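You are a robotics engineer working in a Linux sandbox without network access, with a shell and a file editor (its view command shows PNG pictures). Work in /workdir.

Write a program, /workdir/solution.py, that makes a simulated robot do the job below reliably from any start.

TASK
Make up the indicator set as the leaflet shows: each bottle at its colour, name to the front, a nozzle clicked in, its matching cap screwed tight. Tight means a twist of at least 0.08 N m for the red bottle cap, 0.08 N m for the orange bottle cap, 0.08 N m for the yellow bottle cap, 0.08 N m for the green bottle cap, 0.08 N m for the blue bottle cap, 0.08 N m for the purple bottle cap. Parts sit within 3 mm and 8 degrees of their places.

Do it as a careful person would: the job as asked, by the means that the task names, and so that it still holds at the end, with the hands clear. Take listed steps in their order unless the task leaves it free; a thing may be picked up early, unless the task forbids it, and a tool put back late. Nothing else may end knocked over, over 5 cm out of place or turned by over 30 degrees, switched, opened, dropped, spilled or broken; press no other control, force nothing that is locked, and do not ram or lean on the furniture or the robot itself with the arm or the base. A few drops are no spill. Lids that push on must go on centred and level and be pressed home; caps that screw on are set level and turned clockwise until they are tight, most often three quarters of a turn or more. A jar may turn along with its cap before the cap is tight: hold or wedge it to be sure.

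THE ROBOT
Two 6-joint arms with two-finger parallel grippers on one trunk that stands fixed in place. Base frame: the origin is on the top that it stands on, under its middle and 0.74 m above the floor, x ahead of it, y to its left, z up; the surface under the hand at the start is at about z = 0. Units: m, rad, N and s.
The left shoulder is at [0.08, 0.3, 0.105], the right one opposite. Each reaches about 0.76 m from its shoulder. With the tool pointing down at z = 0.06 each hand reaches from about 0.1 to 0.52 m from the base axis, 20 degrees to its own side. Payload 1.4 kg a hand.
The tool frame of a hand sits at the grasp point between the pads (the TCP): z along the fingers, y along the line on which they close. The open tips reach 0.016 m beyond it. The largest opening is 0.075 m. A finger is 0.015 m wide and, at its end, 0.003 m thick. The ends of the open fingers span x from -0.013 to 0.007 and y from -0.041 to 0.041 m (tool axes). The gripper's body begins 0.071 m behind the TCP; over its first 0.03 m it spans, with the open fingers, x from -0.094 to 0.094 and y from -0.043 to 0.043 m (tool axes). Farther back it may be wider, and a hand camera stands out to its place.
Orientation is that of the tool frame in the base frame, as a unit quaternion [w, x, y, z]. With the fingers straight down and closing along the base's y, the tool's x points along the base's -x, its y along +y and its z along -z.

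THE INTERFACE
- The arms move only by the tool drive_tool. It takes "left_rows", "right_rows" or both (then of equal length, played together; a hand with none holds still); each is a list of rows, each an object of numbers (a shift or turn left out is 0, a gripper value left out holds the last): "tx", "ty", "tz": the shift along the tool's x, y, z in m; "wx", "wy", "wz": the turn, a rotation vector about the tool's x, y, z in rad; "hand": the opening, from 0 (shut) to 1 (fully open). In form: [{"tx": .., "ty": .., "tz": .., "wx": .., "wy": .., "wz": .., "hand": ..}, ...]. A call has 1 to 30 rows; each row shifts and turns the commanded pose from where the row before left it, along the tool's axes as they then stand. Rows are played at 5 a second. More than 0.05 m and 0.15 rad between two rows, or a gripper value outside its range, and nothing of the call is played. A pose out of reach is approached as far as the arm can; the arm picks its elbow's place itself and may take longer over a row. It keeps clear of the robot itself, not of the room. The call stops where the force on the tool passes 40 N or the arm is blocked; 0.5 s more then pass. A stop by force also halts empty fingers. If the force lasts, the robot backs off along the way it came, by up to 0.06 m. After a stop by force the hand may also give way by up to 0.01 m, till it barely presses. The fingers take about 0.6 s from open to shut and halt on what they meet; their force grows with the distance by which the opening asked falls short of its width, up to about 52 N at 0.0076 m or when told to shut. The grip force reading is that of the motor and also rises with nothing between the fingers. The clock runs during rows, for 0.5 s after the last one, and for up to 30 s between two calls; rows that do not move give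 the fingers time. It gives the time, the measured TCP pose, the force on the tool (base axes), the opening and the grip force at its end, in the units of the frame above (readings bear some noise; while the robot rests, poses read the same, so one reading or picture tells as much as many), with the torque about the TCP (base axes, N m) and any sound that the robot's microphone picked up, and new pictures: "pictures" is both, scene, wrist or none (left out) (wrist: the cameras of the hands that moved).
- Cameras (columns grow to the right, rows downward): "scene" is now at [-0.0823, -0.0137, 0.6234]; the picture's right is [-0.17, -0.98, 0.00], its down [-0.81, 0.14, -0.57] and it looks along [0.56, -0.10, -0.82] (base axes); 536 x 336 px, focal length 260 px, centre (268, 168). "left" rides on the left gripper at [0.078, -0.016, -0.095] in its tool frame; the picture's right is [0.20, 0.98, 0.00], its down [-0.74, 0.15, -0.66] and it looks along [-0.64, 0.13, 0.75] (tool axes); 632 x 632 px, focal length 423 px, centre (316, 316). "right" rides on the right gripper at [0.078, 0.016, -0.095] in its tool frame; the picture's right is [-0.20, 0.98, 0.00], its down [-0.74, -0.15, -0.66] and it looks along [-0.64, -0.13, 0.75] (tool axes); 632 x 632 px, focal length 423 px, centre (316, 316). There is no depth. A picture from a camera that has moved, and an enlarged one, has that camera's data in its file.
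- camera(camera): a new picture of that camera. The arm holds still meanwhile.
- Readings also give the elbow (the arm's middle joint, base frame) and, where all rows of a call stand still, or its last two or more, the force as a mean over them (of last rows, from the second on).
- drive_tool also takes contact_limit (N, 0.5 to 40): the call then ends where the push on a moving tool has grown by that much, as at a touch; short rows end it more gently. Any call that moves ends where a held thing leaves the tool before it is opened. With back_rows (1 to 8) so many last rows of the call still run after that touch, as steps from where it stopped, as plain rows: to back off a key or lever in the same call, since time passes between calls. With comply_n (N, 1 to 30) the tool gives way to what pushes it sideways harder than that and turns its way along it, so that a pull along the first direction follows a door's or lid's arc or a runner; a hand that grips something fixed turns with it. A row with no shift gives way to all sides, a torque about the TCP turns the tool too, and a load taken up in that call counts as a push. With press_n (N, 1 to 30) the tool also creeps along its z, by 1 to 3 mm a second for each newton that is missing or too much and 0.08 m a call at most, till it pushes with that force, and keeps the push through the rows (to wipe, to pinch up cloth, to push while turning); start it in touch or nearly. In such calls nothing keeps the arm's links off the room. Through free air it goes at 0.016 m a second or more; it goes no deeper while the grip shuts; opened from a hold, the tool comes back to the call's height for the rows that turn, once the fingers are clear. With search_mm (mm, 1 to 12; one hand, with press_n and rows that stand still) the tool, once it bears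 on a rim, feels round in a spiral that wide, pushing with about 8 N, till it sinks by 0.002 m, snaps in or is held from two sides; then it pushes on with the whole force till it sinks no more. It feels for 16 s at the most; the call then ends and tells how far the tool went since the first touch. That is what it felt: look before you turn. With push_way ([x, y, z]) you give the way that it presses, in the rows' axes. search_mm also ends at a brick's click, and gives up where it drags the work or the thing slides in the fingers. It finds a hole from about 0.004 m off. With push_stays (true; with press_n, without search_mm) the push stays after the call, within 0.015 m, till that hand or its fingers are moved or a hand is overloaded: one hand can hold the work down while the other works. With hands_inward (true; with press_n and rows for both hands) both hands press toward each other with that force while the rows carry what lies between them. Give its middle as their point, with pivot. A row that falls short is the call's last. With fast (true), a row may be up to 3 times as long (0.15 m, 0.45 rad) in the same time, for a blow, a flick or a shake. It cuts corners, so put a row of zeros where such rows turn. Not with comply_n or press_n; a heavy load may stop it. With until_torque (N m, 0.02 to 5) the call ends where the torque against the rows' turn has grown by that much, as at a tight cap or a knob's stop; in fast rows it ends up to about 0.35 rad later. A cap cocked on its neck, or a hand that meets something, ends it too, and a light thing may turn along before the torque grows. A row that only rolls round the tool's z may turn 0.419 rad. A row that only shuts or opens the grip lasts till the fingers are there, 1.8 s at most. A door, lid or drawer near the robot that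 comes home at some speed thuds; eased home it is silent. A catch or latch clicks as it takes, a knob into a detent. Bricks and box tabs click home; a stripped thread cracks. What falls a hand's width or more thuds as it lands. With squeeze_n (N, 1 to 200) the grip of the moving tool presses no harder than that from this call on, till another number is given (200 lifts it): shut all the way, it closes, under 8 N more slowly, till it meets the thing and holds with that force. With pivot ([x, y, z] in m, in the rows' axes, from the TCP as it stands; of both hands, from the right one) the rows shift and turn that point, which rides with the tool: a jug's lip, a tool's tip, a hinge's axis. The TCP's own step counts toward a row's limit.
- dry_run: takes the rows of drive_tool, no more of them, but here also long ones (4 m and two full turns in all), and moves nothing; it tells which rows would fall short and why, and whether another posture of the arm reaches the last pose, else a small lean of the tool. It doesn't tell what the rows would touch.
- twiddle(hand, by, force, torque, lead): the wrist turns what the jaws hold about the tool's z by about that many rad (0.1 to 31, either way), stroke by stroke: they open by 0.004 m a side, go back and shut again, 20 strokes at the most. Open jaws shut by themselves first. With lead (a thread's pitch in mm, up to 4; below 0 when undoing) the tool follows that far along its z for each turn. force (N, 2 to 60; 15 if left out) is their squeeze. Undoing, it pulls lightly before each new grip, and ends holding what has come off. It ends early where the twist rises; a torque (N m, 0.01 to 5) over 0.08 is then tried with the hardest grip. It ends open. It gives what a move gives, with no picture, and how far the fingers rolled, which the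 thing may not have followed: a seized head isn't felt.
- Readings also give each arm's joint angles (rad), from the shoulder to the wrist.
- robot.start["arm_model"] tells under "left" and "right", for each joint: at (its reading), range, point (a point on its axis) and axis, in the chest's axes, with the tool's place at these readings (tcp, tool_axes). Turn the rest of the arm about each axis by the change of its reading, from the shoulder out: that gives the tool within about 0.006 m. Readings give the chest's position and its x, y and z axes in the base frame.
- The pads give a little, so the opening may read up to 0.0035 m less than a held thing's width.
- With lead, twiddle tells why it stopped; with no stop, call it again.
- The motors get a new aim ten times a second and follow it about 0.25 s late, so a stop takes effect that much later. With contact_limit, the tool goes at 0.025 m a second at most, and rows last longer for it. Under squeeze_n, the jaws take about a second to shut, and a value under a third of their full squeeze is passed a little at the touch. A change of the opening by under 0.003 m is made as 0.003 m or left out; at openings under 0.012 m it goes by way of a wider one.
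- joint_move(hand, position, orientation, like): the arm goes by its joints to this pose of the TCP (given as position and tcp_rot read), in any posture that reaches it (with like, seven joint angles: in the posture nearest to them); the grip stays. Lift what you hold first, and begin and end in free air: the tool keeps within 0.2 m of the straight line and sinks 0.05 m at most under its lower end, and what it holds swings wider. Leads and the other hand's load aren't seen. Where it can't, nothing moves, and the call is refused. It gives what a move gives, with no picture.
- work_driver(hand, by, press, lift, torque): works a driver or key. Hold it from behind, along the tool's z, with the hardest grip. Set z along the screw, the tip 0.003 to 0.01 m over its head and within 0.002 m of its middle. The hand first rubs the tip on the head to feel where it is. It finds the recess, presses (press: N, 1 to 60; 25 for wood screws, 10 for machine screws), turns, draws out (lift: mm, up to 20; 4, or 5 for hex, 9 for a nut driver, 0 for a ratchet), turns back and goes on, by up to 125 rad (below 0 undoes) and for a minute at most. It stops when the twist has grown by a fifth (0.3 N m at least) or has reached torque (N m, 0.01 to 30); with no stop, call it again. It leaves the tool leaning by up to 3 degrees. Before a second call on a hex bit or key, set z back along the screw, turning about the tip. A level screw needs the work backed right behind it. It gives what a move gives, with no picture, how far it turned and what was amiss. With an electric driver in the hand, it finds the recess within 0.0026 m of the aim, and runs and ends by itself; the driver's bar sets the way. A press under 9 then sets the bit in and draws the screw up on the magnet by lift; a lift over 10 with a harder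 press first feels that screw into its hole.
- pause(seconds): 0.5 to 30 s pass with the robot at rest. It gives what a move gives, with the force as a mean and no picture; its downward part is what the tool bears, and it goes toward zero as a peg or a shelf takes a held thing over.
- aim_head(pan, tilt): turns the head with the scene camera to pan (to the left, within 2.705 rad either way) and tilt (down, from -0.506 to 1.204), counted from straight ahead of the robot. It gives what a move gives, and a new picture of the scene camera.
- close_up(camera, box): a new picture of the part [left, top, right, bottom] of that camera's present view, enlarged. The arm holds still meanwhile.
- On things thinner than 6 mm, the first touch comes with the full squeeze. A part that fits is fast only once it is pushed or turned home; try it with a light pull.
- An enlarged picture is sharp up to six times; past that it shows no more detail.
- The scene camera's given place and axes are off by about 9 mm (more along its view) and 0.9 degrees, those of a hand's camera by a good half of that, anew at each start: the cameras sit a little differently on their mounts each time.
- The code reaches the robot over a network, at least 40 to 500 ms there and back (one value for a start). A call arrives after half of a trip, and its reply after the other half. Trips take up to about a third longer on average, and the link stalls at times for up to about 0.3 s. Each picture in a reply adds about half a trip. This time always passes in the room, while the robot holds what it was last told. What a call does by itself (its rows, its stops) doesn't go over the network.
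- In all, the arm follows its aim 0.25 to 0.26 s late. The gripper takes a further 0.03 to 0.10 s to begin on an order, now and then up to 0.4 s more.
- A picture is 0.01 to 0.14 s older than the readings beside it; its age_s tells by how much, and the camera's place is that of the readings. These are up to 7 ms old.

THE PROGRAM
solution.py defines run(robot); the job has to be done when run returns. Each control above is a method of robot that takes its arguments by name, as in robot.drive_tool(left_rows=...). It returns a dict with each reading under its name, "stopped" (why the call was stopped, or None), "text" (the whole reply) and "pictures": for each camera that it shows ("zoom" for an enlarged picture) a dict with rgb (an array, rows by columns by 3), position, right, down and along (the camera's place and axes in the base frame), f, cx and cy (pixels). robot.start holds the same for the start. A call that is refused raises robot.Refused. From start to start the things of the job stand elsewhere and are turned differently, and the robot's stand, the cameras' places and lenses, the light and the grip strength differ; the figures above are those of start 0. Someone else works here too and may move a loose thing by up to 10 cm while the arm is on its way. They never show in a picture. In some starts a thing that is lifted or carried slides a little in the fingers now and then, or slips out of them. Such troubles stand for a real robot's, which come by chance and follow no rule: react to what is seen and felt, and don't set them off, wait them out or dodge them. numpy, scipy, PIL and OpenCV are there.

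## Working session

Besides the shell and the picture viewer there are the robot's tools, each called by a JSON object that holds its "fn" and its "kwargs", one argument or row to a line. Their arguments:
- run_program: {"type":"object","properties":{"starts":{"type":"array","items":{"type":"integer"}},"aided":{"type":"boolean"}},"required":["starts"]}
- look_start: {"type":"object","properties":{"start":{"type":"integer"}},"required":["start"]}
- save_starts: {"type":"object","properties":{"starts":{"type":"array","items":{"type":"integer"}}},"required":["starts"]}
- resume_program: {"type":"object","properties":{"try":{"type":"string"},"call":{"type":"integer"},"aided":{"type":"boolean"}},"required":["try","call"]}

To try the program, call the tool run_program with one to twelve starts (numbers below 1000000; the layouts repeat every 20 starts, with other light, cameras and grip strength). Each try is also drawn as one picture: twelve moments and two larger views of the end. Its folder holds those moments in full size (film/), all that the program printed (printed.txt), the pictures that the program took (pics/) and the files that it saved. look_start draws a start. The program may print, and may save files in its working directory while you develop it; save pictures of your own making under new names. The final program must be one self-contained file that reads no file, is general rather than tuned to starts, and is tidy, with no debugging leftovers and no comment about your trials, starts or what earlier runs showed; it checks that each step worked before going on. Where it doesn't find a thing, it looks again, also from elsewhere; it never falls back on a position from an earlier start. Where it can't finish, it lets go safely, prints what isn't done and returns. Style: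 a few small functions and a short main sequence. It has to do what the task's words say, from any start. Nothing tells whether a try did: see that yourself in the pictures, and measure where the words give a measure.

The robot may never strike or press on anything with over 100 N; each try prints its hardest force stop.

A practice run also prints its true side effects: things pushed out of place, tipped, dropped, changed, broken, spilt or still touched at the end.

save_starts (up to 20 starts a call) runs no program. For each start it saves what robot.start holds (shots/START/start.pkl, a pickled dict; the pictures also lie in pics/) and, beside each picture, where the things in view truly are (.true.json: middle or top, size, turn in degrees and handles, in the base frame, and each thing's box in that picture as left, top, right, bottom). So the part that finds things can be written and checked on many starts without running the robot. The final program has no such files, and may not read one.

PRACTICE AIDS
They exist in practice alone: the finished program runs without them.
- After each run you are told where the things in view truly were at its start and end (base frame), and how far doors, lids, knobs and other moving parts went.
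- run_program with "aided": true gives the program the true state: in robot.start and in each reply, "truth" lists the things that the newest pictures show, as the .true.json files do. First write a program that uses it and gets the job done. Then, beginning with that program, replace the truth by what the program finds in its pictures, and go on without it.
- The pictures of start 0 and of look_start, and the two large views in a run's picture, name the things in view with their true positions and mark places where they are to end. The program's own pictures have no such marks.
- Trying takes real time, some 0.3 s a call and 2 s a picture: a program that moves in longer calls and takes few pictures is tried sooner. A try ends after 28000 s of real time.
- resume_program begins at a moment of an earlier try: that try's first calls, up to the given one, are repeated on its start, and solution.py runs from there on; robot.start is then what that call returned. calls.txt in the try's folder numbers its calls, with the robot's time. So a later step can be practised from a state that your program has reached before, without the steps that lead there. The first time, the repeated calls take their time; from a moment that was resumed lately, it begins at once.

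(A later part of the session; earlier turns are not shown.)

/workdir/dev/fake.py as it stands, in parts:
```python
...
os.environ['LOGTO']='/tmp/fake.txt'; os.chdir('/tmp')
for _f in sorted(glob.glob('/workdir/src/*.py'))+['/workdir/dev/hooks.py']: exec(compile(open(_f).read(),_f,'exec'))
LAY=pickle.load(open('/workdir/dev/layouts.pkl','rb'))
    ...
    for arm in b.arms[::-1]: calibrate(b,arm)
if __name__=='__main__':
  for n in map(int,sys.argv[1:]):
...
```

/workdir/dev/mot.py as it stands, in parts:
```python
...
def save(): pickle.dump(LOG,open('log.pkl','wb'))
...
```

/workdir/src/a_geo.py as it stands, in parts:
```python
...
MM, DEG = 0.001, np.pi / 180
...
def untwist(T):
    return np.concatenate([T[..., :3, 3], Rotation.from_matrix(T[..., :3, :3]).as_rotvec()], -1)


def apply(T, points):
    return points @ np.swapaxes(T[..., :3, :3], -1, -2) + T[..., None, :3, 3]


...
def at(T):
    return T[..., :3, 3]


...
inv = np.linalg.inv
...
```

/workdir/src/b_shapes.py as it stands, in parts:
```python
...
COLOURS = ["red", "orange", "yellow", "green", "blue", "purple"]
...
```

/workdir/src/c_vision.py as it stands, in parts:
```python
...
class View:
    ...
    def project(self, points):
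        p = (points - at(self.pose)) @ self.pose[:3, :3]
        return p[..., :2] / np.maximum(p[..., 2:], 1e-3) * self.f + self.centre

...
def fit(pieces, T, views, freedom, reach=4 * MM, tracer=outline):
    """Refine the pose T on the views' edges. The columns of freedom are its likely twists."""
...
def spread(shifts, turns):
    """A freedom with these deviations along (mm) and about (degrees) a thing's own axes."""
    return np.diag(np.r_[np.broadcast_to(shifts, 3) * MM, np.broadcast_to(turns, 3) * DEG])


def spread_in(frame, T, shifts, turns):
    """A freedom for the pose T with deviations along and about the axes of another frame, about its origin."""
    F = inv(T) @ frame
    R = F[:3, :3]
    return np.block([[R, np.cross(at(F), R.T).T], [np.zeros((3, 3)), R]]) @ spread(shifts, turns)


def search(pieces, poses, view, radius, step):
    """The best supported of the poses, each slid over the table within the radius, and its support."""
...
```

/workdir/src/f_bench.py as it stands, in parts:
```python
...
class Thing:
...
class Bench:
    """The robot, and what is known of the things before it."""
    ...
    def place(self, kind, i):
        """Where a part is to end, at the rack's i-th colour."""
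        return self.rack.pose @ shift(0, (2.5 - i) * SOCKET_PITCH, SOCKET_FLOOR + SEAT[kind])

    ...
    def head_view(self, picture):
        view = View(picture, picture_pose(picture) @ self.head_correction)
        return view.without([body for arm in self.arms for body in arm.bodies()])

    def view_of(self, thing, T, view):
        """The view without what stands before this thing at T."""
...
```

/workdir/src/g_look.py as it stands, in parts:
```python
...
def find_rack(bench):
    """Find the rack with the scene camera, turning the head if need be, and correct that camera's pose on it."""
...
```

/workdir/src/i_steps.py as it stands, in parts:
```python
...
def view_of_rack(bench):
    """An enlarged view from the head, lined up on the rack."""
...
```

{"fn": "run_program", "kwargs": {
  "starts": [160,161,162,163,164,165,166,167,168,169,170,171]
}}

```text
start 160: the program ran to its end; ended at 2474 s after 1104 calls; force stops 0; side effects: none; picture: runs/056_start160/film.png
truly, at the start (base frame, m): red dropper bottle middle [0.351, 0.166, 0.038], turned -161.0 degrees; orange dropper bottle middle [0.151, 0.127, 0.038], turned -91.0 degrees; yellow dropper bottle middle [0.416, 0.215, 0.038], turned -77.0 degrees; green dropper bottle middle [0.165, 0.272, 0.038], turned -65.0 degrees; blue dropper bottle middle [0.467, 0.047, 0.038], turned -82.0 degrees; purple dropper bottle middle [0.284, 0.093, 0.038], turned -66.0 degrees; dropper nozzle middle [0.336, -0.098, 0.024], turned -93.0 degrees; red bottle cap middle [0.176, -0.466, 0.02], turned -98.0 degrees; dropper nozzle middle [0.333, -0.143, 0.024], turned -93.0 degrees; orange bottle cap middle [0.319, -0.453, 0.02], turned -86.0 degrees; dropper nozzle middle [0.331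, -0.188, 0.024], turned -93.0 degrees; dropper nozzle middle [0.328, -0.233, 0.024], turned -93.0 degrees; dropper nozzle middle [0.326, -0.278, 0.024], turned -93.0 degrees; dropper nozzle middle [0.324, -0.323, 0.024], turned -93.0 degrees; purple bottle cap middle [0.369, -0.417, 0.013], turned 86.0 degrees; leaflet middle [0.516, -0.205, 0.133], turned -93.0 degrees
truly, at the end (base frame, m): red dropper bottle middle [0.23, -0.017, 0.043], turned -90.0 degrees; orange dropper bottle middle [0.23, -0.075, 0.043], turned -91.0 degrees; yellow dropper bottle middle [0.23, -0.133, 0.043], turned -89.0 degrees; green dropper bottle middle [0.23, -0.191, 0.043], turned -90.0 degrees; blue dropper bottle middle [0.23, -0.249, 0.043], turned -90.0 degrees; purple dropper bottle middle [0.23, -0.307, 0.043], turned -91.0 degrees; red bottle cap middle [0.23, -0.017, 0.089], turned -50.0 degrees; orange bottle cap middle [0.23, -0.075, 0.089], turned -37.0 degrees; yellow bottle cap middle [0.23, -0.133, 0.089], turned 12.0 degrees; green bottle cap middle [0.23, -0.191, 0.089], turned -77.0 degrees; blue bottle cap middle [0.23, -0.249, 0.089], turned -91.0 degrees; purple bottle cap middle [0.23, -0.307, 0.089], turned -144.0 degrees; nozzle block middle [0.33, -0.212, 0.008], turned -92.0 degrees; leaflet middle [0.516, -0.205, 0.133], turned -93.0 degrees
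Trouble at yellow: the nozzle does not go into its place.
Trouble at green: the nozzle is not where it was.
Trouble at blue: the grip on the nozzle has missed.
Trouble at yellow: the right arm was stopped on its way.
The green bottle leans.
The blue bottle leans.
The purple bottle leans.
The green bottle leans.
The blue bottle leans.
The purple bottle leans.
The green bottle leans.
The blue bottle leans.
The purple bottle leans.
Not done: green bottle, blue bottle, purple bottle.

start 161: the program ran to its end; ended at 1502 s after 686 calls; force stops 0; side effects: none; picture: runs/056_start161/film.png
truly, at the start (base frame, m): red dropper bottle middle [0.52, 0.228, 0.038], turned -146.0 degrees; orange dropper bottle middle [0.287, 0.195, 0.038], turned -122.0 degrees; yellow dropper bottle middle [0.375, 0.367, 0.038], turned 67.0 degrees; green dropper bottle middle [0.276, 0.354, 0.038], turned -95.0 degrees; blue dropper bottle middle [0.376, 0.237, 0.038], turned -60.0 degrees; purple dropper bottle middle [0.294, 0.301, 0.038], turned -91.0 degrees; orange bottle cap middle [0.452, -0.351, 0.02], turned -98.0 degrees; yellow bottle cap middle [0.23, -0.255, 0.02], turned -106.0 degrees; green bottle cap middle [0.369, -0.459, 0.02], turned -65.0 degrees; blue bottle cap middle [0.316, -0.365, 0.02], turned -59.0 degrees; dropper nozzle middle [0.416, -0.227, 0.008], turned -43.0 degrees; purple bottle cap middle [0.276, -0.3, 0.02], turned -73.0 degrees; leaflet middle [0.569, -0.035, 0.133], turned -94.0 degrees; nozzle block middle [0.402, -0.004, 0.008], turned -87.0 degrees
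truly, at the end (base frame, m): red dropper bottle middle [0.28, 0.083, 0.043], turned -88.0 degrees; orange dropper bottle middle [0.28, 0.025, 0.043], turned -88.0 degrees; yellow dropper bottle middle [0.28, -0.033, 0.043], turned -91.0 degrees; green dropper bottle middle [0.28, -0.091, 0.043], turned -89.0 degrees; blue dropper bottle middle [0.28, -0.149, 0.043], turned -88.0 degrees; purple dropper bottle middle [0.28, -0.207, 0.043], turned -89.0 degrees; red bottle cap middle [0.28, 0.083, 0.089], turned -30.0 degrees; orange bottle cap middle [0.28, 0.025, 0.089], turned -8.0 degrees; dropper nozzle middle [0.28, -0.033, 0.089], turned -103.0 degrees; yellow bottle cap middle [0.28, -0.033, 0.089], turned 179.0 degrees; green bottle cap middle [0.28, -0.091, 0.089], turned -7.0 degrees; blue bottle cap middle [0.28, -0.149, 0.089], turned -25.0 degrees; purple bottle cap middle [0.28, -0.207, 0.089], turned -60.0 degrees; nozzle block middle [0.397, -0.006, 0.008], turned -88.0 degrees; leaflet middle [0.569, -0.035, 0.133], turned -94.0 degrees
The indicator set is made up.

start 162: the program ran to its end; ended at 1490 s after 771 calls; force stops 0; side effects: none; picture: runs/056_start162/film.png
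truly, at the start (base frame, m): red dropper bottle middle [0.528, 0.238, 0.038], turned -87.0 degrees; orange dropper bottle middle [0.265, 0.215, 0.038], turned -134.0 degrees; yellow dropper bottle middle [0.485, 0.334, 0.038], turned 31.0 degrees; green dropper bottle middle [0.311, 0.337, 0.038], turned -68.0 degrees; blue dropper bottle middle [0.409, 0.199, 0.038], turned -96.0 degrees; purple dropper bottle middle [0.199, 0.215, 0.038], turned 167.0 degrees; orange bottle cap middle [0.423, -0.381, 0.02], turned -61.0 degrees; yellow bottle cap middle [0.21, -0.297, 0.02], turned -102.0 degrees; blue bottle cap middle [0.197, -0.35, 0.02], turned -74.0 degrees; purple bottle cap middle [0.383, -0.272, 0.02], turned -56.0 degrees; leaflet middle [0.551, -0.07, 0.133], turned -93.0 degrees; nozzle block middle [0.361, -0.029, 0.008], turned -98.0 degrees
truly, at the end (base frame, m): red dropper bottle middle [0.28, 0.083, 0.043], turned -89.0 degrees; orange dropper bottle middle [0.28, 0.025, 0.043], turned -88.0 degrees; yellow dropper bottle middle [0.28, -0.033, 0.043], turned -88.0 degrees; green dropper bottle middle [0.28, -0.091, 0.043], turned -90.0 degrees; blue dropper bottle middle [0.28, -0.149, 0.043], turned -90.0 degrees; purple dropper bottle middle [0.28, -0.207, 0.043], turned -91.0 degrees; red bottle cap middle [0.28, 0.083, 0.089], turned 25.0 degrees; orange bottle cap middle [0.28, 0.025, 0.089], turned 17.0 degrees; yellow bottle cap middle [0.28, -0.033, 0.089], turned -100.0 degrees; green bottle cap middle [0.28, -0.091, 0.089], turned -37.0 degrees; blue bottle cap middle [0.28, -0.149, 0.089], turned 1.0 degrees; dropper nozzle middle [0.28, -0.033, 0.089], turned -173.0 degrees; purple bottle cap middle [0.28, -0.207, 0.089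], turned -106.0 degrees; leaflet middle [0.551, -0.07, 0.133], turned -93.0 degrees; nozzle block middle [0.368, 0.004, 0.008], turned -99.0 degrees
The indicator set is made up.

start 163: the program ran to its end; ended at 1409 s after 731 calls; force stops 0; side effects: none; picture: runs/056_start163/film.png
truly, at the start (base frame, m): red dropper bottle middle [0.367, 0.215, 0.038], turned -99.0 degrees; orange dropper bottle middle [0.248, 0.148, 0.038], turned 143.0 degrees; yellow dropper bottle middle [0.451, 0.322, 0.038], turned -64.0 degrees; green dropper bottle middle [0.182, 0.239, 0.038], turned -88.0 degrees; blue dropper bottle middle [0.51, 0.08, 0.038], turned 134.0 degrees; purple dropper bottle middle [0.363, 0.109, 0.038], turned -68.0 degrees; orange bottle cap middle [0.392, -0.451, 0.013], turned 121.0 degrees; yellow bottle cap middle [0.232, -0.308, 0.02], turned -106.0 degrees; dropper nozzle middle [0.409, -0.176, 0.024], turned -91.0 degrees; green bottle cap middle [0.47, -0.506, 0.02], turned -116.0 degrees; dropper nozzle middle [0.409, -0.221, 0.024], turned -91.0 degrees; blue bottle cap middle [0.303, -0.41, 0.013], turned -173.0 degrees; dropper nozzle middle [0.408, -0.266, 0.024], turned -91.0 degrees; purple bottle cap middle [0.421, -0.343, 0.02], turned -115.0 degrees; leaflet middle [0.562, -0.238, 0.133], turned -87.0 degrees; nozzle block middle [0.41, -0.154, 0.008], turned -91.0 degrees
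truly, at the end (base frame, m): red dropper bottle middle [0.28, 0.033, 0.043], turned -90.0 degrees; orange dropper bottle middle [0.28, -0.025, 0.043], turned -88.0 degrees; yellow dropper bottle middle [0.28, -0.083, 0.043], turned -91.0 degrees; green dropper bottle middle [0.28, -0.141, 0.043], turned -88.0 degrees; blue dropper bottle middle [0.28, -0.199, 0.043], turned -90.0 degrees; purple dropper bottle middle [0.28, -0.257, 0.043], turned -88.0 degrees; red bottle cap middle [0.28, 0.033, 0.089], turned 25.0 degrees; orange bottle cap middle [0.28, -0.025, 0.089], turned -72.0 degrees; yellow bottle cap middle [0.28, -0.083, 0.089], turned -49.0 degrees; green bottle cap middle [0.28, -0.141, 0.089], turned -53.0 degrees; dropper nozzle middle [0.28, -0.025, 0.088], turned -57.0 degrees; blue bottle cap middle [0.28, -0.199, 0.089], turned 164.0 degrees; purple bottle cap middle [0.28, -0.257, 0.089], turned -37.0 degrees; nozzle block middle [0.407, -0.152, 0.008], turned -91.0 degrees; leaflet middle [0.562, -0.238, 0.133], turned -87.0 degrees
The indicator set is made up.

start 164: the program ran to its end; ended at 1765 s after 799 calls; force stops 0; side effects: none; picture: runs/056_start164/film.png
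truly, at the start (base frame, m): red dropper bottle middle [0.462, 0.232, 0.038], turned -84.0 degrees; orange dropper bottle middle [0.254, 0.213, 0.038], turned -93.0 degrees; yellow dropper bottle middle [0.377, 0.348, 0.038], turned -62.0 degrees; green dropper bottle middle [0.266, 0.402, 0.038], turned 66.0 degrees; blue dropper bottle middle [0.312, 0.202, 0.038], turned -84.0 degrees; purple dropper bottle middle [0.353, 0.29, 0.038], turned -114.0 degrees; dropper nozzle middle [0.399, 0.097, 0.008], turned 159.0 degrees; orange bottle cap middle [0.411, -0.386, 0.02], turned -94.0 degrees; yellow bottle cap middle [0.279, -0.307, 0.013], turned -129.0 degrees; dropper nozzle middle [0.396, -0.218, 0.008], turned -40.0 degrees; purple bottle cap middle [0.34, -0.272, 0.02], turned -85.0 degrees; leaflet middle [0.554, -0.141, 0.133], turned -90.0 degrees; nozzle block middle [0.4, -0.062, 0.008], turned -90.0 degrees
truly, at the end (base frame, m): red dropper bottle middle [0.28, 0.083, 0.043], turned -91.0 degrees; orange dropper bottle middle [0.28, 0.025, 0.043], turned -91.0 degrees; yellow dropper bottle middle [0.28, -0.033, 0.043], turned -88.0 degrees; green dropper bottle middle [0.28, -0.091, 0.043], turned -88.0 degrees; blue dropper bottle middle [0.28, -0.149, 0.043], turned -88.0 degrees; purple dropper bottle middle [0.28, -0.207, 0.043], turned -88.0 degrees; dropper nozzle middle [0.28, -0.033, 0.089], turned 150.0 degrees; red bottle cap middle [0.28, 0.083, 0.089], turned 69.0 degrees; orange bottle cap middle [0.28, 0.025, 0.089], turned -1.0 degrees; yellow bottle cap middle [0.28, -0.033, 0.089], turned 167.0 degrees; green bottle cap middle [0.28, -0.091, 0.089], turned -54.0 degrees; blue bottle cap middle [0.28, -0.149, 0.089], turned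 -178.0 degrees; purple bottle cap middle [0.28, -0.207, 0.089], turned -81.0 degrees; nozzle block middle [0.385, -0.097, 0.008], turned -90.0 degrees; leaflet middle [0.554, -0.141, 0.133], turned -90.0 degrees
Trouble at yellow: the fingers cannot get to the nozzle.
Trouble at yellow: the nozzle has slipped out of the fingers.
The indicator set is made up.

start 165: the program ran to its end; ended at 1826 s after 819 calls; force stops 0; side effects: none; picture: runs/056_start165/film.png
truly, at the start (base frame, m): red dropper bottle middle [0.453, 0.331, 0.038], turned -72.0 degrees; orange dropper bottle middle [0.194, 0.173, 0.038], turned -63.0 degrees; yellow dropper bottle middle [0.303, 0.449, 0.038], turned -76.0 degrees; green dropper bottle middle [0.216, 0.347, 0.038], turned -49.0 degrees; blue dropper bottle middle [0.376, 0.157, 0.038], turned -85.0 degrees; purple dropper bottle middle [0.418, 0.236, 0.038], turned -66.0 degrees; red bottle cap middle [0.27, -0.391, 0.02], turned -61.0 degrees; dropper nozzle middle [0.416, 0.051, 0.024], turned -89.0 degrees; orange bottle cap middle [0.496, -0.278, 0.013], turned -120.0 degrees; yellow bottle cap middle [0.205, -0.29, 0.02], turned -110.0 degrees; dropper nozzle middle [0.417, -0.039, 0.024], turned -89.0 degrees; green bottle cap middle [0.4, -0.37, 0.02], turned -82.0 degrees; blue bottle cap middle [0.252, -0.332, 0.02], turned -69.0 degrees; dropper nozzle middle [0.41, -0.168, 0.007], turned -123.0 degrees; purple bottle cap middle [0.353, -0.251, 0.013], turned 97.0 degrees; nozzle block middle [0.417, -0.017, 0.008], turned -89.0 degrees
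truly, at the end (base frame, m): red dropper bottle middle [0.28, 0.133, 0.043], turned -88.0 degrees; orange dropper bottle middle [0.28, 0.075, 0.043], turned -91.0 degrees; yellow dropper bottle middle [0.28, 0.017, 0.043], turned -91.0 degrees; green dropper bottle middle [0.28, -0.041, 0.043], turned -88.0 degrees; blue dropper bottle middle [0.28, -0.099, 0.043], turned -88.0 degrees; purple dropper bottle middle [0.28, -0.157, 0.043], turned -88.0 degrees; red bottle cap middle [0.28, 0.133, 0.089], turned 77.0 degrees; orange bottle cap middle [0.28, 0.075, 0.089], turned -46.0 degrees; dropper nozzle middle [0.28, 0.017, 0.089], turned -105.0 degrees; yellow bottle cap middle [0.28, 0.017, 0.089], turned -112.0 degrees; green bottle cap middle [0.28, -0.041, 0.089], turned -63.0 degrees; blue bottle cap middle [0.28, -0.099, 0.089], turned -39.0 degrees; purple bottle cap middle [0.28, -0.157, 0.089], turned -58.0 degrees; nozzle block middle [0.419, 0.018, 0.008], turned -89.0 degrees; leaflet middle [0.584, 0.053, 0.133], turned -99.0 degrees
Trouble at yellow: the grip on the nozzle has missed.
The indicator set is made up.

start 166: the program ran to its end; ended at 1398 s after 707 calls; force stops 0; side effects: none; picture: runs/056_start166/film.png
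truly, at the start (base frame, m): red dropper bottle middle [0.482, 0.264, 0.038], turned -52.0 degrees; orange dropper bottle middle [0.331, 0.195, 0.038], turned -155.0 degrees; yellow dropper bottle middle [0.39, 0.368, 0.038], turned 65.0 degrees; green dropper bottle middle [0.424, 0.281, 0.038], turned -77.0 degrees; blue dropper bottle middle [0.396, 0.189, 0.038], turned -26.0 degrees; purple dropper bottle middle [0.324, 0.257, 0.038], turned -94.0 degrees; red bottle cap middle [0.248, -0.382, 0.02], turned -122.0 degrees; yellow bottle cap middle [0.331, -0.31, 0.02], turned -59.0 degrees; green bottle cap middle [0.385, -0.459, 0.02], turned -85.0 degrees; blue bottle cap middle [0.333, -0.366, 0.02], turned -70.0 degrees; dropper nozzle middle [0.394, -0.246, 0.008], turned -4.0 degrees; purple bottle cap middle [0.38, -0.316, 0.013], turned -99.0 degrees; nozzle block middle [0.348, 0.017, 0.008], turned -90.0 degrees; leaflet middle [0.571, -0.015, 0.133], turned -82.0 degrees
truly, at the end (base frame, m): red dropper bottle middle [0.28, 0.083, 0.043], turned -88.0 degrees; orange dropper bottle middle [0.28, 0.025, 0.043], turned -88.0 degrees; yellow dropper bottle middle [0.28, -0.033, 0.043], turned -88.0 degrees; green dropper bottle middle [0.28, -0.091, 0.043], turned -88.0 degrees; blue dropper bottle middle [0.28, -0.149, 0.043], turned -88.0 degrees; purple dropper bottle middle [0.28, -0.207, 0.043], turned -88.0 degrees; red bottle cap middle [0.28, 0.083, 0.089], turned -30.0 degrees; orange bottle cap middle [0.28, 0.025, 0.089], turned 23.0 degrees; yellow bottle cap middle [0.28, -0.033, 0.089], turned -29.0 degrees; green bottle cap middle [0.28, -0.091, 0.089], turned -49.0 degrees; blue bottle cap middle [0.28, -0.149, 0.089], turned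 -39.0 degrees; dropper nozzle middle [0.28, -0.033, 0.089], turned -172.0 degrees; purple bottle cap middle [0.28, -0.207, 0.089], turned 177.0 degrees; nozzle block middle [0.342, 0.014, 0.008], turned -89.0 degrees; leaflet middle [0.571, -0.015, 0.133], turned -82.0 degrees
The indicator set is made up.

start 167: the program ran to its end; ended at 1793 s after 816 calls; force stops 0; side effects: none; picture: runs/056_start167/film.png
truly, at the start (base frame, m): red dropper bottle middle [0.45, 0.276, 0.038], turned -101.0 degrees; orange dropper bottle middle [0.347, 0.161, 0.038], turned -104.0 degrees; yellow dropper bottle middle [0.371, 0.379, 0.038], turned -64.0 degrees; green dropper bottle middle [0.311, 0.321, 0.038], turned -99.0 degrees; blue dropper bottle middle [0.404, 0.169, 0.038], turned -81.0 degrees; purple dropper bottle middle [0.353, 0.244, 0.038], turned 56.0 degrees; dropper nozzle middle [0.402, 0.095, 0.008], turned 136.0 degrees; orange bottle cap middle [0.27, -0.331, 0.02], turned -79.0 degrees; yellow bottle cap middle [0.21, -0.348, 0.02], turned -68.0 degrees; green bottle cap middle [0.474, -0.419, 0.02], turned -90.0 degrees; blue bottle cap middle [0.238, -0.28, 0.02], turned -50.0 degrees; purple bottle cap middle [0.338, -0.316, 0.02], turned -122.0 degrees; nozzle block middle [0.343, -0.05, 0.008], turned -84.0 degrees; leaflet middle [0.6, 0.01, 0.133], turned -91.0 degrees
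truly, at the end (base frame, m): red dropper bottle middle [0.28, 0.083, 0.043], turned -88.0 degrees; orange dropper bottle middle [0.28, 0.025, 0.043], turned -88.0 degrees; yellow dropper bottle middle [0.28, -0.033, 0.043], turned -88.0 degrees; green dropper bottle middle [0.28, -0.091, 0.043], turned -90.0 degrees; blue dropper bottle middle [0.28, -0.149, 0.043], turned -89.0 degrees; purple dropper bottle middle [0.28, -0.207, 0.043], turned -88.0 degrees; red bottle cap middle [0.28, 0.083, 0.089], turned -89.0 degrees; orange bottle cap middle [0.28, 0.025, 0.089], turned -44.0 degrees; yellow bottle cap middle [0.28, -0.033, 0.089], turned 12.0 degrees; green bottle cap middle [0.28, -0.091, 0.089], turned -43.0 degrees; dropper nozzle middle [0.28, -0.091, 0.089], turned -75.0 degrees; blue bottle cap middle [0.28, -0.149, 0.089], turned 43.0 degrees; purple bottle cap middle [0.28, -0.207, 0.089], turned -98.0 degrees; nozzle block middle [0.339, -0.048, 0.008], turned -85.0 degrees; leaflet middle [0.6, 0.01, 0.133], turned -91.0 degrees
Trouble at red: the nozzle lies otherwise than it seemed.
Trouble at yellow: the nozzle has slipped out of the fingers.
The indicator set is made up.

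start 168: the program ran to its end; ended at 2000 s after 1019 calls; force stops 0; side effects: none; picture: runs/056_start168/film.png
truly, at the start (base frame, m): red dropper bottle middle [0.505, 0.169, 0.038], turned -69.0 degrees; orange dropper bottle middle [0.193, 0.09, 0.038], turned -114.0 degrees; yellow dropper bottle middle [0.274, 0.393, 0.038], turned -97.0 degrees; green dropper bottle middle [0.202, 0.322, 0.038], turned -67.0 degrees; blue dropper bottle middle [0.369, 0.248, 0.038], turned -104.0 degrees; purple dropper bottle middle [0.229, 0.244, 0.038], turned -102.0 degrees; orange bottle cap middle [0.431, -0.408, 0.02], turned -97.0 degrees; yellow bottle cap middle [0.21, -0.328, 0.02], turned -120.0 degrees; blue bottle cap middle [0.283, -0.305, 0.02], turned -110.0 degrees; dropper nozzle middle [0.401, -0.222, 0.008], turned 15.0 degrees; purple bottle cap middle [0.428, -0.322, 0.02], turned -77.0 degrees; leaflet middle [0.582, -0.16, 0.133], turned -93.0 degrees; nozzle block middle [0.333, -0.07, 0.008], turned -89.0 degrees
truly, at the end (base frame, m): red dropper bottle middle [0.28, 0.083, 0.043], turned -89.0 degrees; orange dropper bottle middle [0.28, 0.025, 0.043], turned -90.0 degrees; yellow dropper bottle middle [0.28, -0.033, 0.043], turned -88.0 degrees; green dropper bottle middle [0.28, -0.091, 0.043], turned -90.0 degrees; blue dropper bottle middle [0.28, -0.149, 0.043], turned -90.0 degrees; purple dropper bottle middle [0.28, -0.207, 0.043], turned -90.0 degrees; red bottle cap middle [0.28, 0.083, 0.089], turned 25.0 degrees; orange bottle cap middle [0.28, 0.025, 0.089], turned -112.0 degrees; yellow bottle cap middle [0.28, -0.033, 0.089], turned -73.0 degrees; green bottle cap middle [0.28, -0.091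, 0.089], turned 5.0 degrees; blue bottle cap middle [0.28, -0.149, 0.089], turned -96.0 degrees; purple bottle cap middle [0.28, -0.207, 0.089], turned -148.0 degrees; nozzle block middle [0.331, -0.069, 0.008], turned -88.0 degrees; leaflet middle [0.582, -0.16, 0.133], turned -93.0 degrees
The red bottle leans.
The orange bottle leans.
The green bottle leans.
The blue bottle leans.
The purple bottle leans.
The orange bottle leans.
The green bottle leans.
The blue bottle leans.
The purple bottle leans.
The orange bottle leans.
The green bottle leans.
The blue bottle leans.
The purple bottle leans.
Not done: blue bottle, purple bottle.

start 169: the program ran to its end; ended at 1472 s after 737 calls; force stops 0; side effects: none; picture: runs/056_start169/film.png
truly, at the start (base frame, m): red dropper bottle middle [0.464, 0.23, 0.038], turned -89.0 degrees; orange dropper bottle middle [0.188, 0.157, 0.038], turned -75.0 degrees; yellow dropper bottle middle [0.462, 0.153, 0.038], turned 50.0 degrees; green dropper bottle middle [0.257, 0.184, 0.038], turned 32.0 degrees; blue dropper bottle middle [0.365, 0.149, 0.038], turned -83.0 degrees; purple dropper bottle middle [0.203, 0.097, 0.038], turned -84.0 degrees; dropper nozzle middle [0.364, 0.063, 0.024], turned -68.0 degrees; red bottle cap middle [0.295, -0.566, 0.013], turned -51.0 degrees; dropper nozzle middle [0.381, 0.022, 0.024], turned -68.0 degrees; orange bottle cap middle [0.347, -0.322, 0.02], turned -126.0 degrees; yellow bottle cap middle [0.281, -0.381, 0.013], turned -140.0 degrees; green bottle cap middle [0.413, -0.474, 0.02], turned -110.0 degrees; dropper nozzle middle [0.449, -0.145, 0.024], turned -68.0 degrees; purple bottle cap middle [0.376, -0.405, 0.02], turned -90.0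 degrees; leaflet middle [0.6, -0.161, 0.133], turned -89.0 degrees; nozzle block middle [0.406, -0.041, 0.008], turned -68.0 degrees
truly, at the end (base frame, m): red dropper bottle middle [0.28, 0.033, 0.043], turned -88.0 degrees; orange dropper bottle middle [0.28, -0.025, 0.043], turned -88.0 degrees; yellow dropper bottle middle [0.28, -0.083, 0.043], turned -88.0 degrees; green dropper bottle middle [0.28, -0.141, 0.043], turned -89.0 degrees; blue dropper bottle middle [0.28, -0.199, 0.043], turned -91.0 degrees; purple dropper bottle middle [0.28, -0.257, 0.043], turned -88.0 degrees; red bottle cap middle [0.28, 0.033, 0.089], turned -102.0 degrees; orange bottle cap middle [0.28, -0.025, 0.089], turned -165.0 degrees; yellow bottle cap middle [0.28, -0.083, 0.089], turned 171.0 degrees; green bottle cap middle [0.28, -0.141, 0.089], turned -57.0 degrees; blue bottle cap middle [0.28, -0.199, 0.089], turned 165.0 degrees; purple bottle cap middle [0.28, -0.257, 0.089], turned -56.0 degrees; nozzle block middle [0.402, -0.039, 0.008], turned -68.0 degrees; leaflet middle [0.6, -0.161, 0.133], turned -89.0 degrees
Trouble at red: the red cap lies otherwise than it seemed.
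The indicator set is made up.

start 170: the program ran to its end; ended at 1919 s after 842 calls; force stops 0; side effects: none; picture: runs/056_start170/film.png
truly, at the start (base frame, m): red dropper bottle middle [0.354, 0.223, 0.038], turned 130.0 degrees; orange dropper bottle middle [0.182, 0.183, 0.038], turned -73.0 degrees; yellow dropper bottle middle [0.4, 0.283, 0.038], turned -86.0 degrees; green dropper bottle middle [0.222, 0.279, 0.038], turned -90.0 degrees; blue dropper bottle middle [0.317, 0.154, 0.038], turned -112.0 degrees; purple dropper bottle middle [0.255, 0.224, 0.038], turned -93.0 degrees; dropper nozzle middle [0.377, 0.081, 0.008], turned -35.0 degrees; red bottle cap middle [0.143, -0.527, 0.02], turned -71.0 degrees; orange bottle cap middle [0.49, -0.302, 0.02], turned -68.0 degrees; dropper nozzle middle [0.332, -0.036, 0.024], turned -107.0 degrees; yellow bottle cap middle [0.167, -0.237, 0.02], turned -90.0 degrees; green bottle cap middle [0.418, -0.382, 0.013], turned 140.0 degrees; blue bottle cap middle [0.155, -0.451, 0.013], turned 118.0 degrees; dropper nozzle middle [0.344, -0.261, 0.008], turned -171.0 degrees; purple bottle cap middle [0.26, -0.395, 0.02], turned -116.0 degrees; nozzle block middle [0.325, -0.057, 0.008], turned -107.0 degrees
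truly, at the end (base frame, m): red dropper bottle middle [0.23, 0.033, 0.043], turned -88.0 degrees; orange dropper bottle middle [0.23, -0.025, 0.043], turned -90.0 degrees; yellow dropper bottle middle [0.23, -0.083, 0.043], turned -90.0 degrees; green dropper bottle middle [0.23, -0.141, 0.043], turned -88.0 degrees; blue dropper bottle middle [0.23, -0.199, 0.043], turned -88.0 degrees; purple dropper bottle middle [0.23, -0.257, 0.043], turned -90.0 degrees; dropper nozzle middle [0.23, -0.025, 0.089], turned 38.0 degrees; red bottle cap middle [0.23, 0.033, 0.089], turned 50.0 degrees; orange bottle cap middle [0.23, -0.025, 0.089], turned -37.0 degrees; yellow bottle cap middle [0.23, -0.083, 0.089], turned -164.0 degrees; green bottle cap middle [0.23, -0.141, 0.089], turned -101.0 degrees; blue bottle cap middle [0.23, -0.199, 0.089], turned -7.0 degrees; purple bottle cap middle [0.23, -0.257, 0.089], turned -72.0 degrees; nozzle block middle [0.325, -0.093, 0.008], turned -107.0 degrees; leaflet middle [0.519, -0.004, 0.133], turned -93.0 degrees
Trouble at red: the grip on the nozzle has missed.
The indicator set is made up.

start 171: the program ran to its end; ended at 1773 s after 783 calls; force stops 0; side effects: none; picture: runs/056_start171/film.png
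truly, at the start (base frame, m): red dropper bottle middle [0.329, 0.333, 0.038], turned -117.0 degrees; orange dropper bottle middle [0.271, 0.239, 0.038], turned -19.0 degrees; yellow dropper bottle middle [0.301, 0.444, 0.038], turned 63.0 degrees; blue dropper bottle middle [0.353, 0.223, 0.038], turned -69.0 degrees; purple dropper bottle middle [0.154, 0.215, 0.038], turned -109.0 degrees; dropper nozzle middle [0.372, 0.162, 0.024], turned -96.0 degrees; orange bottle cap middle [0.253, -0.389, 0.013], turned -3.0 degrees; yellow bottle cap middle [0.228, -0.282, 0.013], turned 104.0 degrees; green bottle cap middle [0.321, -0.378, 0.02], turned -120.0 degrees; blue bottle cap middle [0.175, -0.253, 0.02], turned -61.0 degrees; purple bottle cap middle [0.335, -0.271, 0.02], turned -64.0 degrees; nozzle block middle [0.361, 0.05, 0.008], turned -96.0 degrees; leaflet middle [0.52, -0.003, 0.133], turned -93.0 degrees
truly, at the end (base frame, m): red dropper bottle middle [0.23, 0.133, 0.043], turned -89.0 degrees; orange dropper bottle middle [0.23, 0.075, 0.043], turned -88.0 degrees; yellow dropper bottle middle [0.23, 0.017, 0.043], turned -89.0 degrees; green dropper bottle middle [0.23, -0.041, 0.043], turned -91.0 degrees; blue dropper bottle middle [0.23, -0.099, 0.043], turned -89.0 degrees; purple dropper bottle middle [0.23, -0.157, 0.043], turned -89.0 degrees; red bottle cap middle [0.23, 0.133, 0.089], turned 180.0 degrees; orange bottle cap middle [0.23, 0.075, 0.089], turned 91.0 degrees; yellow bottle cap middle [0.23, 0.017, 0.089], turned -79.0 degrees; green bottle cap middle [0.23, -0.041, 0.089], turned -80.0 degrees; blue bottle cap middle [0.23, -0.099, 0.089], turned -26.0 degrees; purple bottle cap middle [0.23, -0.157, 0.089], turned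 -51.0 degrees; nozzle block middle [0.356, 0.052, 0.008], turned -95.0 degrees; leaflet middle [0.52, -0.003, 0.133], turned -93.0 degrees; blue test lead middle [0.2, -0.684, 0.003]
Trouble at purple: the purple bottle lies otherwise than it seemed.
Trouble at red: the red cap has slipped out of the fingers.
The indicator set is made up.
```

```bash
cd /workdir; cp solution.py /tmp/solution_056.py; for r in 160 168 161; do ls runs/056_start$r/pics | grep zoom | grep png | tail -5 | tr '\n' ' '; echo; done; python3 - <<'EOF'
from PIL import Image
import glob
ims=[]
for r in (160,168,161):
    f=sorted(glob.glob(f'/workdir/runs/056_start{r}/pics/*zoom*.png'), key=lambda s:int(s.split('/')[-1].split('_')[0]))[-1]
    ims.append(Image.open(f).convert('RGB')); print(f, ims[-1].size)
W=max(i.width for i in ims); H=sum(i.height for i in ims)
m=Image.new('RGB',(W,H)); y=0
for i in ims: m.paste(i,(0,y)); y+=i.height
m.save('/tmp/a.png')
EOF
```

```text
324_zoom.png 426_zoom.png 427_zoom.png 460_zoom.png 945_zoom.png 
1087_zoom.png 267_zoom.png 758_zoom.png 890_zoom.png 989_zoom.png 
061_zoom.png 062_zoom.png 063_zoom.png 256_zoom.png 749_zoom.png 
/workdir/runs/056_start160/pics/1176_zoom.png (536, 336)
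/workdir/runs/056_start168/pics/1087_zoom.png (536, 336)
/workdir/runs/056_start161/pics/749_zoom.png (536, 336)
```

View /tmp/a.png

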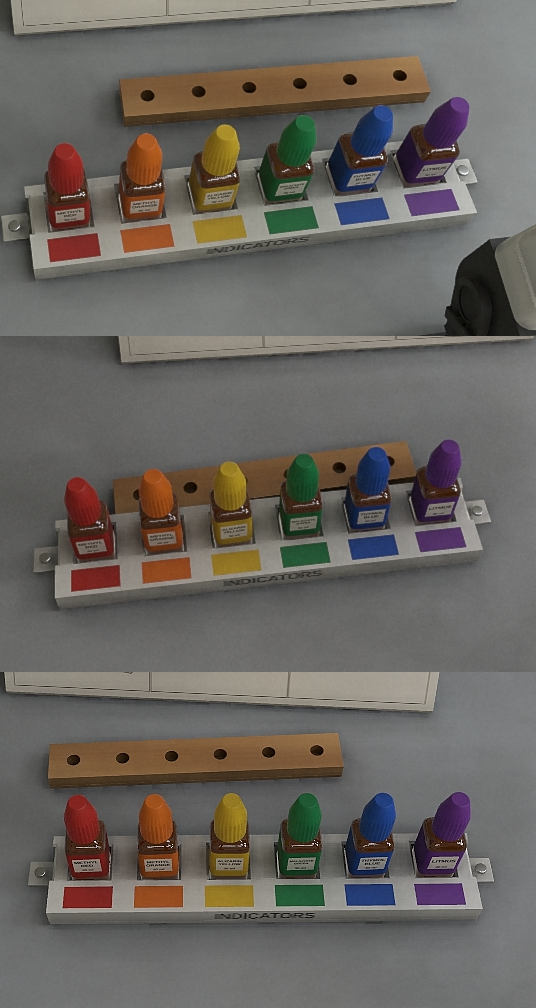

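```bash
cd /workdir; cat runs/056_start160/pics/1176_zoom.json; ls runs/056_start160/pics | head -5; sed -n '/^def picture_pose/,/^class View/p' src/*.py; cat > /tmp/t_lean.py <<'EOF'
import sys, glob, json, types, numpy as np
from PIL import Image
src=''.join(open(f).read() for f in sorted(glob.glob('/workdir/src/*.py')))
S=types.ModuleType('S'); sys.modules['S']=S; exec(compile(src,'src','exec'),S.__dict__); globals().update({k:v for k,v in S.__dict__.items() if not k.startswith('__')})
np.set_printoptions(precision=1, suppress=True, linewidth=200)
def pic(f):
    j=json.load(open(f.replace('.png','.json'))); j=dict(j); j['rgb']=np.array(Image.open(f).convert('RGB')); return j
def load(run):
    fs=sorted(glob.glob(f'/workdir/runs/{run}/pics/*.png'), key=lambda s:int(s.split('/')[-1].split('_')[0]))
    b=Bench.__new__(Bench); b.arms=[]
    b.rack, b.leaflet, b.block = Thing("rack", done=True), Thing("leaflet"), Thing("block")
    b.bottles=[Thing("bottle",c) for c in COLOURS]; b.caps=[Thing("cap",c) for c in COLOURS]; b.nozzles=[Thing("nozzle") for c in COLOURS]
    b.parts=b.bottles+b.caps+b.nozzles; b.things=[b.rack,b.leaflet,b.block]+b.parts
    b.overview=pic([f for f in fs if 'scene' in f][0]); b.head_correction=np.eye(4)
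    find_rack(b)
    for k,ts in (('bottle',b.bottles),('nozzle',b.nozzles),('cap',b.caps)):
        for i,t in enumerate(ts): t.pose=b.place(k,i); t.placed=t.done=True
    return b,[f for f in fs if 'zoom' in f]
if __name__=='__main__':
  for run in sys.argv[1:]:
    b,z=load(run)
    S.zoom_on=lambda bench,c: bench.head_view(pic(z[-1]))
    view=view_of_rack(b); W=[]
    for cap in b.caps:
        clear,pieces=b.view_of(cap,cap.pose,view),cap.pieces()
        T,_=search(pieces,[cap.pose],clear,0.012,2*MM)
        W.append((at(fit(pieces,T,[clear],spread([3,3,0],[0,0,0]),3*MM).pose)-at(cap.pose))[:2]*1e3)
    W=np.array(W); print(run, 'x',W[:,0],'y',W[:,1], 'max from median %.1f'%np.linalg.norm(W-np.median(W,0),axis=1).max())
EOF
python3 /tmp/t_lean.py $(cd runs; ls -d 056_*)
```

```text
{"position": [-0.0891, -0.0099, 0.6162], "right": [-0.1369, -0.9906, 0.0], "down": [-0.8667, 0.1198, -0.4843], "along": [0.4797, -0.0663, -0.8749], "f": 821.2, "cx": 97.5, "cy": 211.9, "age_s": 0.045}000_left.json
000_left.png
000_right.json
000_right.png
000_scene.json
def picture_pose(picture):
    T = shift(*picture["position"])
    T[:3, :3] = Rotation.from_matrix(np.array([picture[k] for k in ("right", "down", "along")]).T).as_matrix()
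    return T


class View:
056_start160 x [1.7 1.8 1.8 1.3 1.9 2.2] y [ 2.1 -0.7 -2.3 -3.7 -5.9 -7.6] max from median 5.1
056_start161 x [0.4 0.5 0.8 0.6 0.2 0.3] y [-0.3 -0.4 -0.9 -0.5 -0.2 -0.2] max from median 0.6
056_start162 x [0.8 0.5 0.5 0.6 0.9 0.6] y [0.  0.1 0.2 0.4 0.4 0.1] max from median 0.3
056_start163 x [0.9 0.6 0.7 0.5 1.1 0.6] y [-0.3  0.1  0.1  0.5  0.2  0.3] max from median 0.5
056_start164 x [-0.6 -0.   0.1  0.4  0.5  0.4] y [0.4 0.6 0.8 0.8 0.5 0.1] max from median 0.9
056_start165 x [0.3 0.5 0.2 0.3 0.1 0. ] y [-0.2 -0.6 -0.6 -0.4 -0.3 -0.1] max from median 0.4
056_start166 x [0.5 0.4 0.4 0.2 0.1 0. ] y [-0.4 -0.6 -0.7 -0.4 -0.3 -0.1] max from median 0.4
056_start167 x [-0.6 -0.3 -0.2  0.1 -0.6 -0.2] y [ 0.3  0.3  0.4 -0.   0.4  0.1] max from median 0.5
056_start168 x [-1.2 -2.7 -1.5 -2.2 -2.6 -2. ] y [-2.5 -1.1  0.6  2.5  4.2  6.2] max from median 4.6
056_start169 x [0.2 0.2 0.4 0.8 0.5 0.5] y [ 0.5  0.7  0.6  0.2  0.1 -0.4] max from median 0.7
056_start170 x [-0.   0.6  0.4 -0.1  0.1  0.3] y [-0.   0.1 -0.1 -0.4 -0.3 -0.5] max from median 0.5
056_start171 x [ 0.2  0.1  0.4 -0.2 -0.   0. ] y [-0.4 -0.5 -0.9 -0.4 -0.4 -0.2] max from median 0.6
```

```bash
cd /workdir; sed -n '/^def fit(/,/^def search/p' src/c_vision.py; cat > /tmp/t_lean2.py <<'EOF'
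exec(open('/tmp/t_lean.py').read().split("if __name__")[0])
import cv2
ims=[]
for run in sys.argv[1:]:
    b,z=load(run); rack=b.rack.pose
    print(run, 'rack', at(rack)*1e3, 'corr', untwist(b.head_correction)/[MM,MM,MM,DEG,DEG,DEG])
    for name,passes in (('now',[(3,0.3,None)]),('wide',[(15,1,8*MM),(6,0.5,3*MM)])):
        view=b.head_view(pic(z[-1])); p0=view.pose
        for s,t,r in passes:
            found=fit(b.rack.pieces(), rack, [b.view_of(b.rack, rack, view)], spread_in(view.pose, rack, s, t), *([r] if r else []))
            view.pose = rack @ inv(found.pose) @ view.pose
        W=[]
        for cap in b.caps:
            clear,pieces=b.view_of(cap,cap.pose,view),cap.pieces()
            T,_=search(pieces,[cap.pose],clear,0.012,2*MM)
            W.append((at(fit(pieces,T,[clear],spread([3,3,0],[0,0,0]),3*MM).pose)-at(cap.pose))[:2]*1e3)
        W=np.array(W); print('  ',name,'score %.2f'%found.score, untwist(inv(p0)@view.pose)/[MM,MM,MM,DEG,DEG,DEG],'x',W[:,0],'y',W[:,1])
        im=pic(z[-1])['rgb'].copy()
        for p in b.rack.pieces():
            uv=view.project(apply(rack,p.corners)); cv2.polylines(im,[cv2.convexHull(uv.astype(np.float32)).round().astype(np.int32)],True,(0,255,255),1)
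        ims.append(im)
Image.fromarray(np.vstack([np.hstack(ims[i:i+2]) for i in range(0,min(len(ims),4),2)])).save('/tmp/a.png')
EOF
python3 /tmp/t_lean2.py 056_start160 056_start168 056_start161 056_start164
```

```text
def fit(pieces, T, views, freedom, reach=4 * MM, tracer=outline):
    """Refine the pose T on the views' edges. The columns of freedom are its likely twists."""
    x = np.zeros(freedom.shape[1])
    for narrowing in (1, 0.7, 0.45, 0.3, 0.15, 0.1):
        pose, found = T @ twist(freedom @ x), []
        for view in views:
            line = tracer(pieces, pose, view)
            pixels = float(np.clip(np.ceil(reach * narrowing * view.pixels_per_m(pose)), 2, 40))
            if len(line.points):
                found.append((view, line, *find_edges(view, line, pose, pixels), pixels))
        if not found:
            return Fit(T, 0, 0)
        weights = np.concatenate([line.weights * ok for _, line, _, ok, _, _ in found])
        scale = np.concatenate([np.full(len(ok), max(pixels / 4, 0.6)) for _, _, _, ok, _, pixels in found])

        def misses(x):
            moved = T @ twist(freedom @ x)
            return np.concatenate([((view.project(apply(moved, line.points)) - edges) * line.normals).sum(1)
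                                   for view, line, edges, *_ in found])

        for _ in range(3):
            miss = misses(x)
            J = np.array([misses(x + 1e-3 * e) - miss for e in np.eye(len(x))]).T / 1e-3
            w = weights / (1 + (miss / scale) ** 2) ** 2 / (3 * scale) ** 2
            information = J.T @ (J * w[:, None])
            x = x - np.linalg.solve(information + np.eye(len(x)), J.T @ (miss * w) + x)
    everything = np.concatenate([line.weights for _, line, *_ in found])
    visible = everything[~np.concatenate([hidden for *_, hidden, _ in found])].sum()
    score = weights[abs(misses(x)) < max(1.5, 0.6 * MM * views[0].pixels_per_m(pose))].sum() / max(visible, 1)
    return Fit(T @ twist(freedom @ x), score, visible / everything.sum(), information)


def spread(shifts, turns):
    """A freedom with these deviations along (mm) and about (degrees) a thing's own axes."""
    return np.diag(np.r_[np.broadcast_to(shifts, 3) * MM, np.broadcast_to(turns, 3) * DEG])


def spread_in(frame, T, shifts, turns):
    """A freedom for the pose T with deviations along and about the axes of another frame, about its origin."""
    F = inv(T) @ frame
    R = F[:3, :3]
    return np.block([[R, np.cross(at(F), R.T).T], [np.zeros((3, 3)), R]]) @ spread(shifts, turns)


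def search(pieces, poses, view, radius, step):
056_start160 rack [ 241.3 -179.1    0. ] corr [ 0.5 -0.3  3.1 -0.  -0.  -0. ]
   now score 0.66 [ 0.1 -0.3  0.7  0.  -0.   0. ] x [1.7 1.8 1.8 1.3 1.9 2.2] y [ 2.1 -0.7 -2.3 -3.7 -5.9 -7.6]
   wide score 0.97 [ 0.9 -3.3 19.8 -0.3  0.1 -0. ] x [-0.6 -0.3 -0.8 -0.4  0.1 -0.3] y [ 0.4 -0.4 -0.  -0.1 -0.6 -0.3]
056_start168 rack [280.3 -50.7   0. ] corr [ 0.4 -0.3 -4.3  0.1  0.   0.3]
   now score 0.60 [ 0.1  0.4 -0.4 -0.1  0.   0.1] x [-1.2 -2.7 -1.5 -2.2 -2.6 -2. ] y [-2.5 -1.1  0.6  2.5  4.2  6.2]
   wide score 0.98 [ -2.9  -1.9 -19.7  -0.1   0.4   0.1] x [ 0.2  0.6  0.2  0.4 -0.3 -0.4] y [ 0.   0.2 -0.4 -0.5  0.2  0.1]
056_start161 rack [270.8 -52.1   0. ] corr [-0.4  0.1 -9.3  0.1  0.1 -0.1]
   now score 0.99 [-0.5 -0.1 -3.4  0.   0.   0. ] x [0.4 0.5 0.8 0.6 0.2 0.3] y [-0.3 -0.4 -0.9 -0.5 -0.2 -0.2]
   wide score 0.99 [-3.8  1.6 -3.8  0.2  0.3  0. ] x [0.3 0.4 0.7 0.6 0.2 0.3] y [-0.1 -0.1 -0.6 -0.4 -0.1 -0.4]
056_start164 rack [281.1 -67.5   0. ] corr [ 0.5  0.3  1.4  0.  -0.   0. ]
   now score 0.98 [ 0.6  0.1  0.6 -0.  -0.  -0. ] x [-0.6 -0.   0.1  0.4  0.5  0.4] y [0.4 0.6 0.8 0.8 0.5 0.1]
   wide score 0.99 [ 8.8 -0.1  0.2 -0.  -0.7  0. ] x [-0.4  0.1  0.1  0.2  0.3  0.2] y [0.  0.  0.2 0.3 0.2 0.1]
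```

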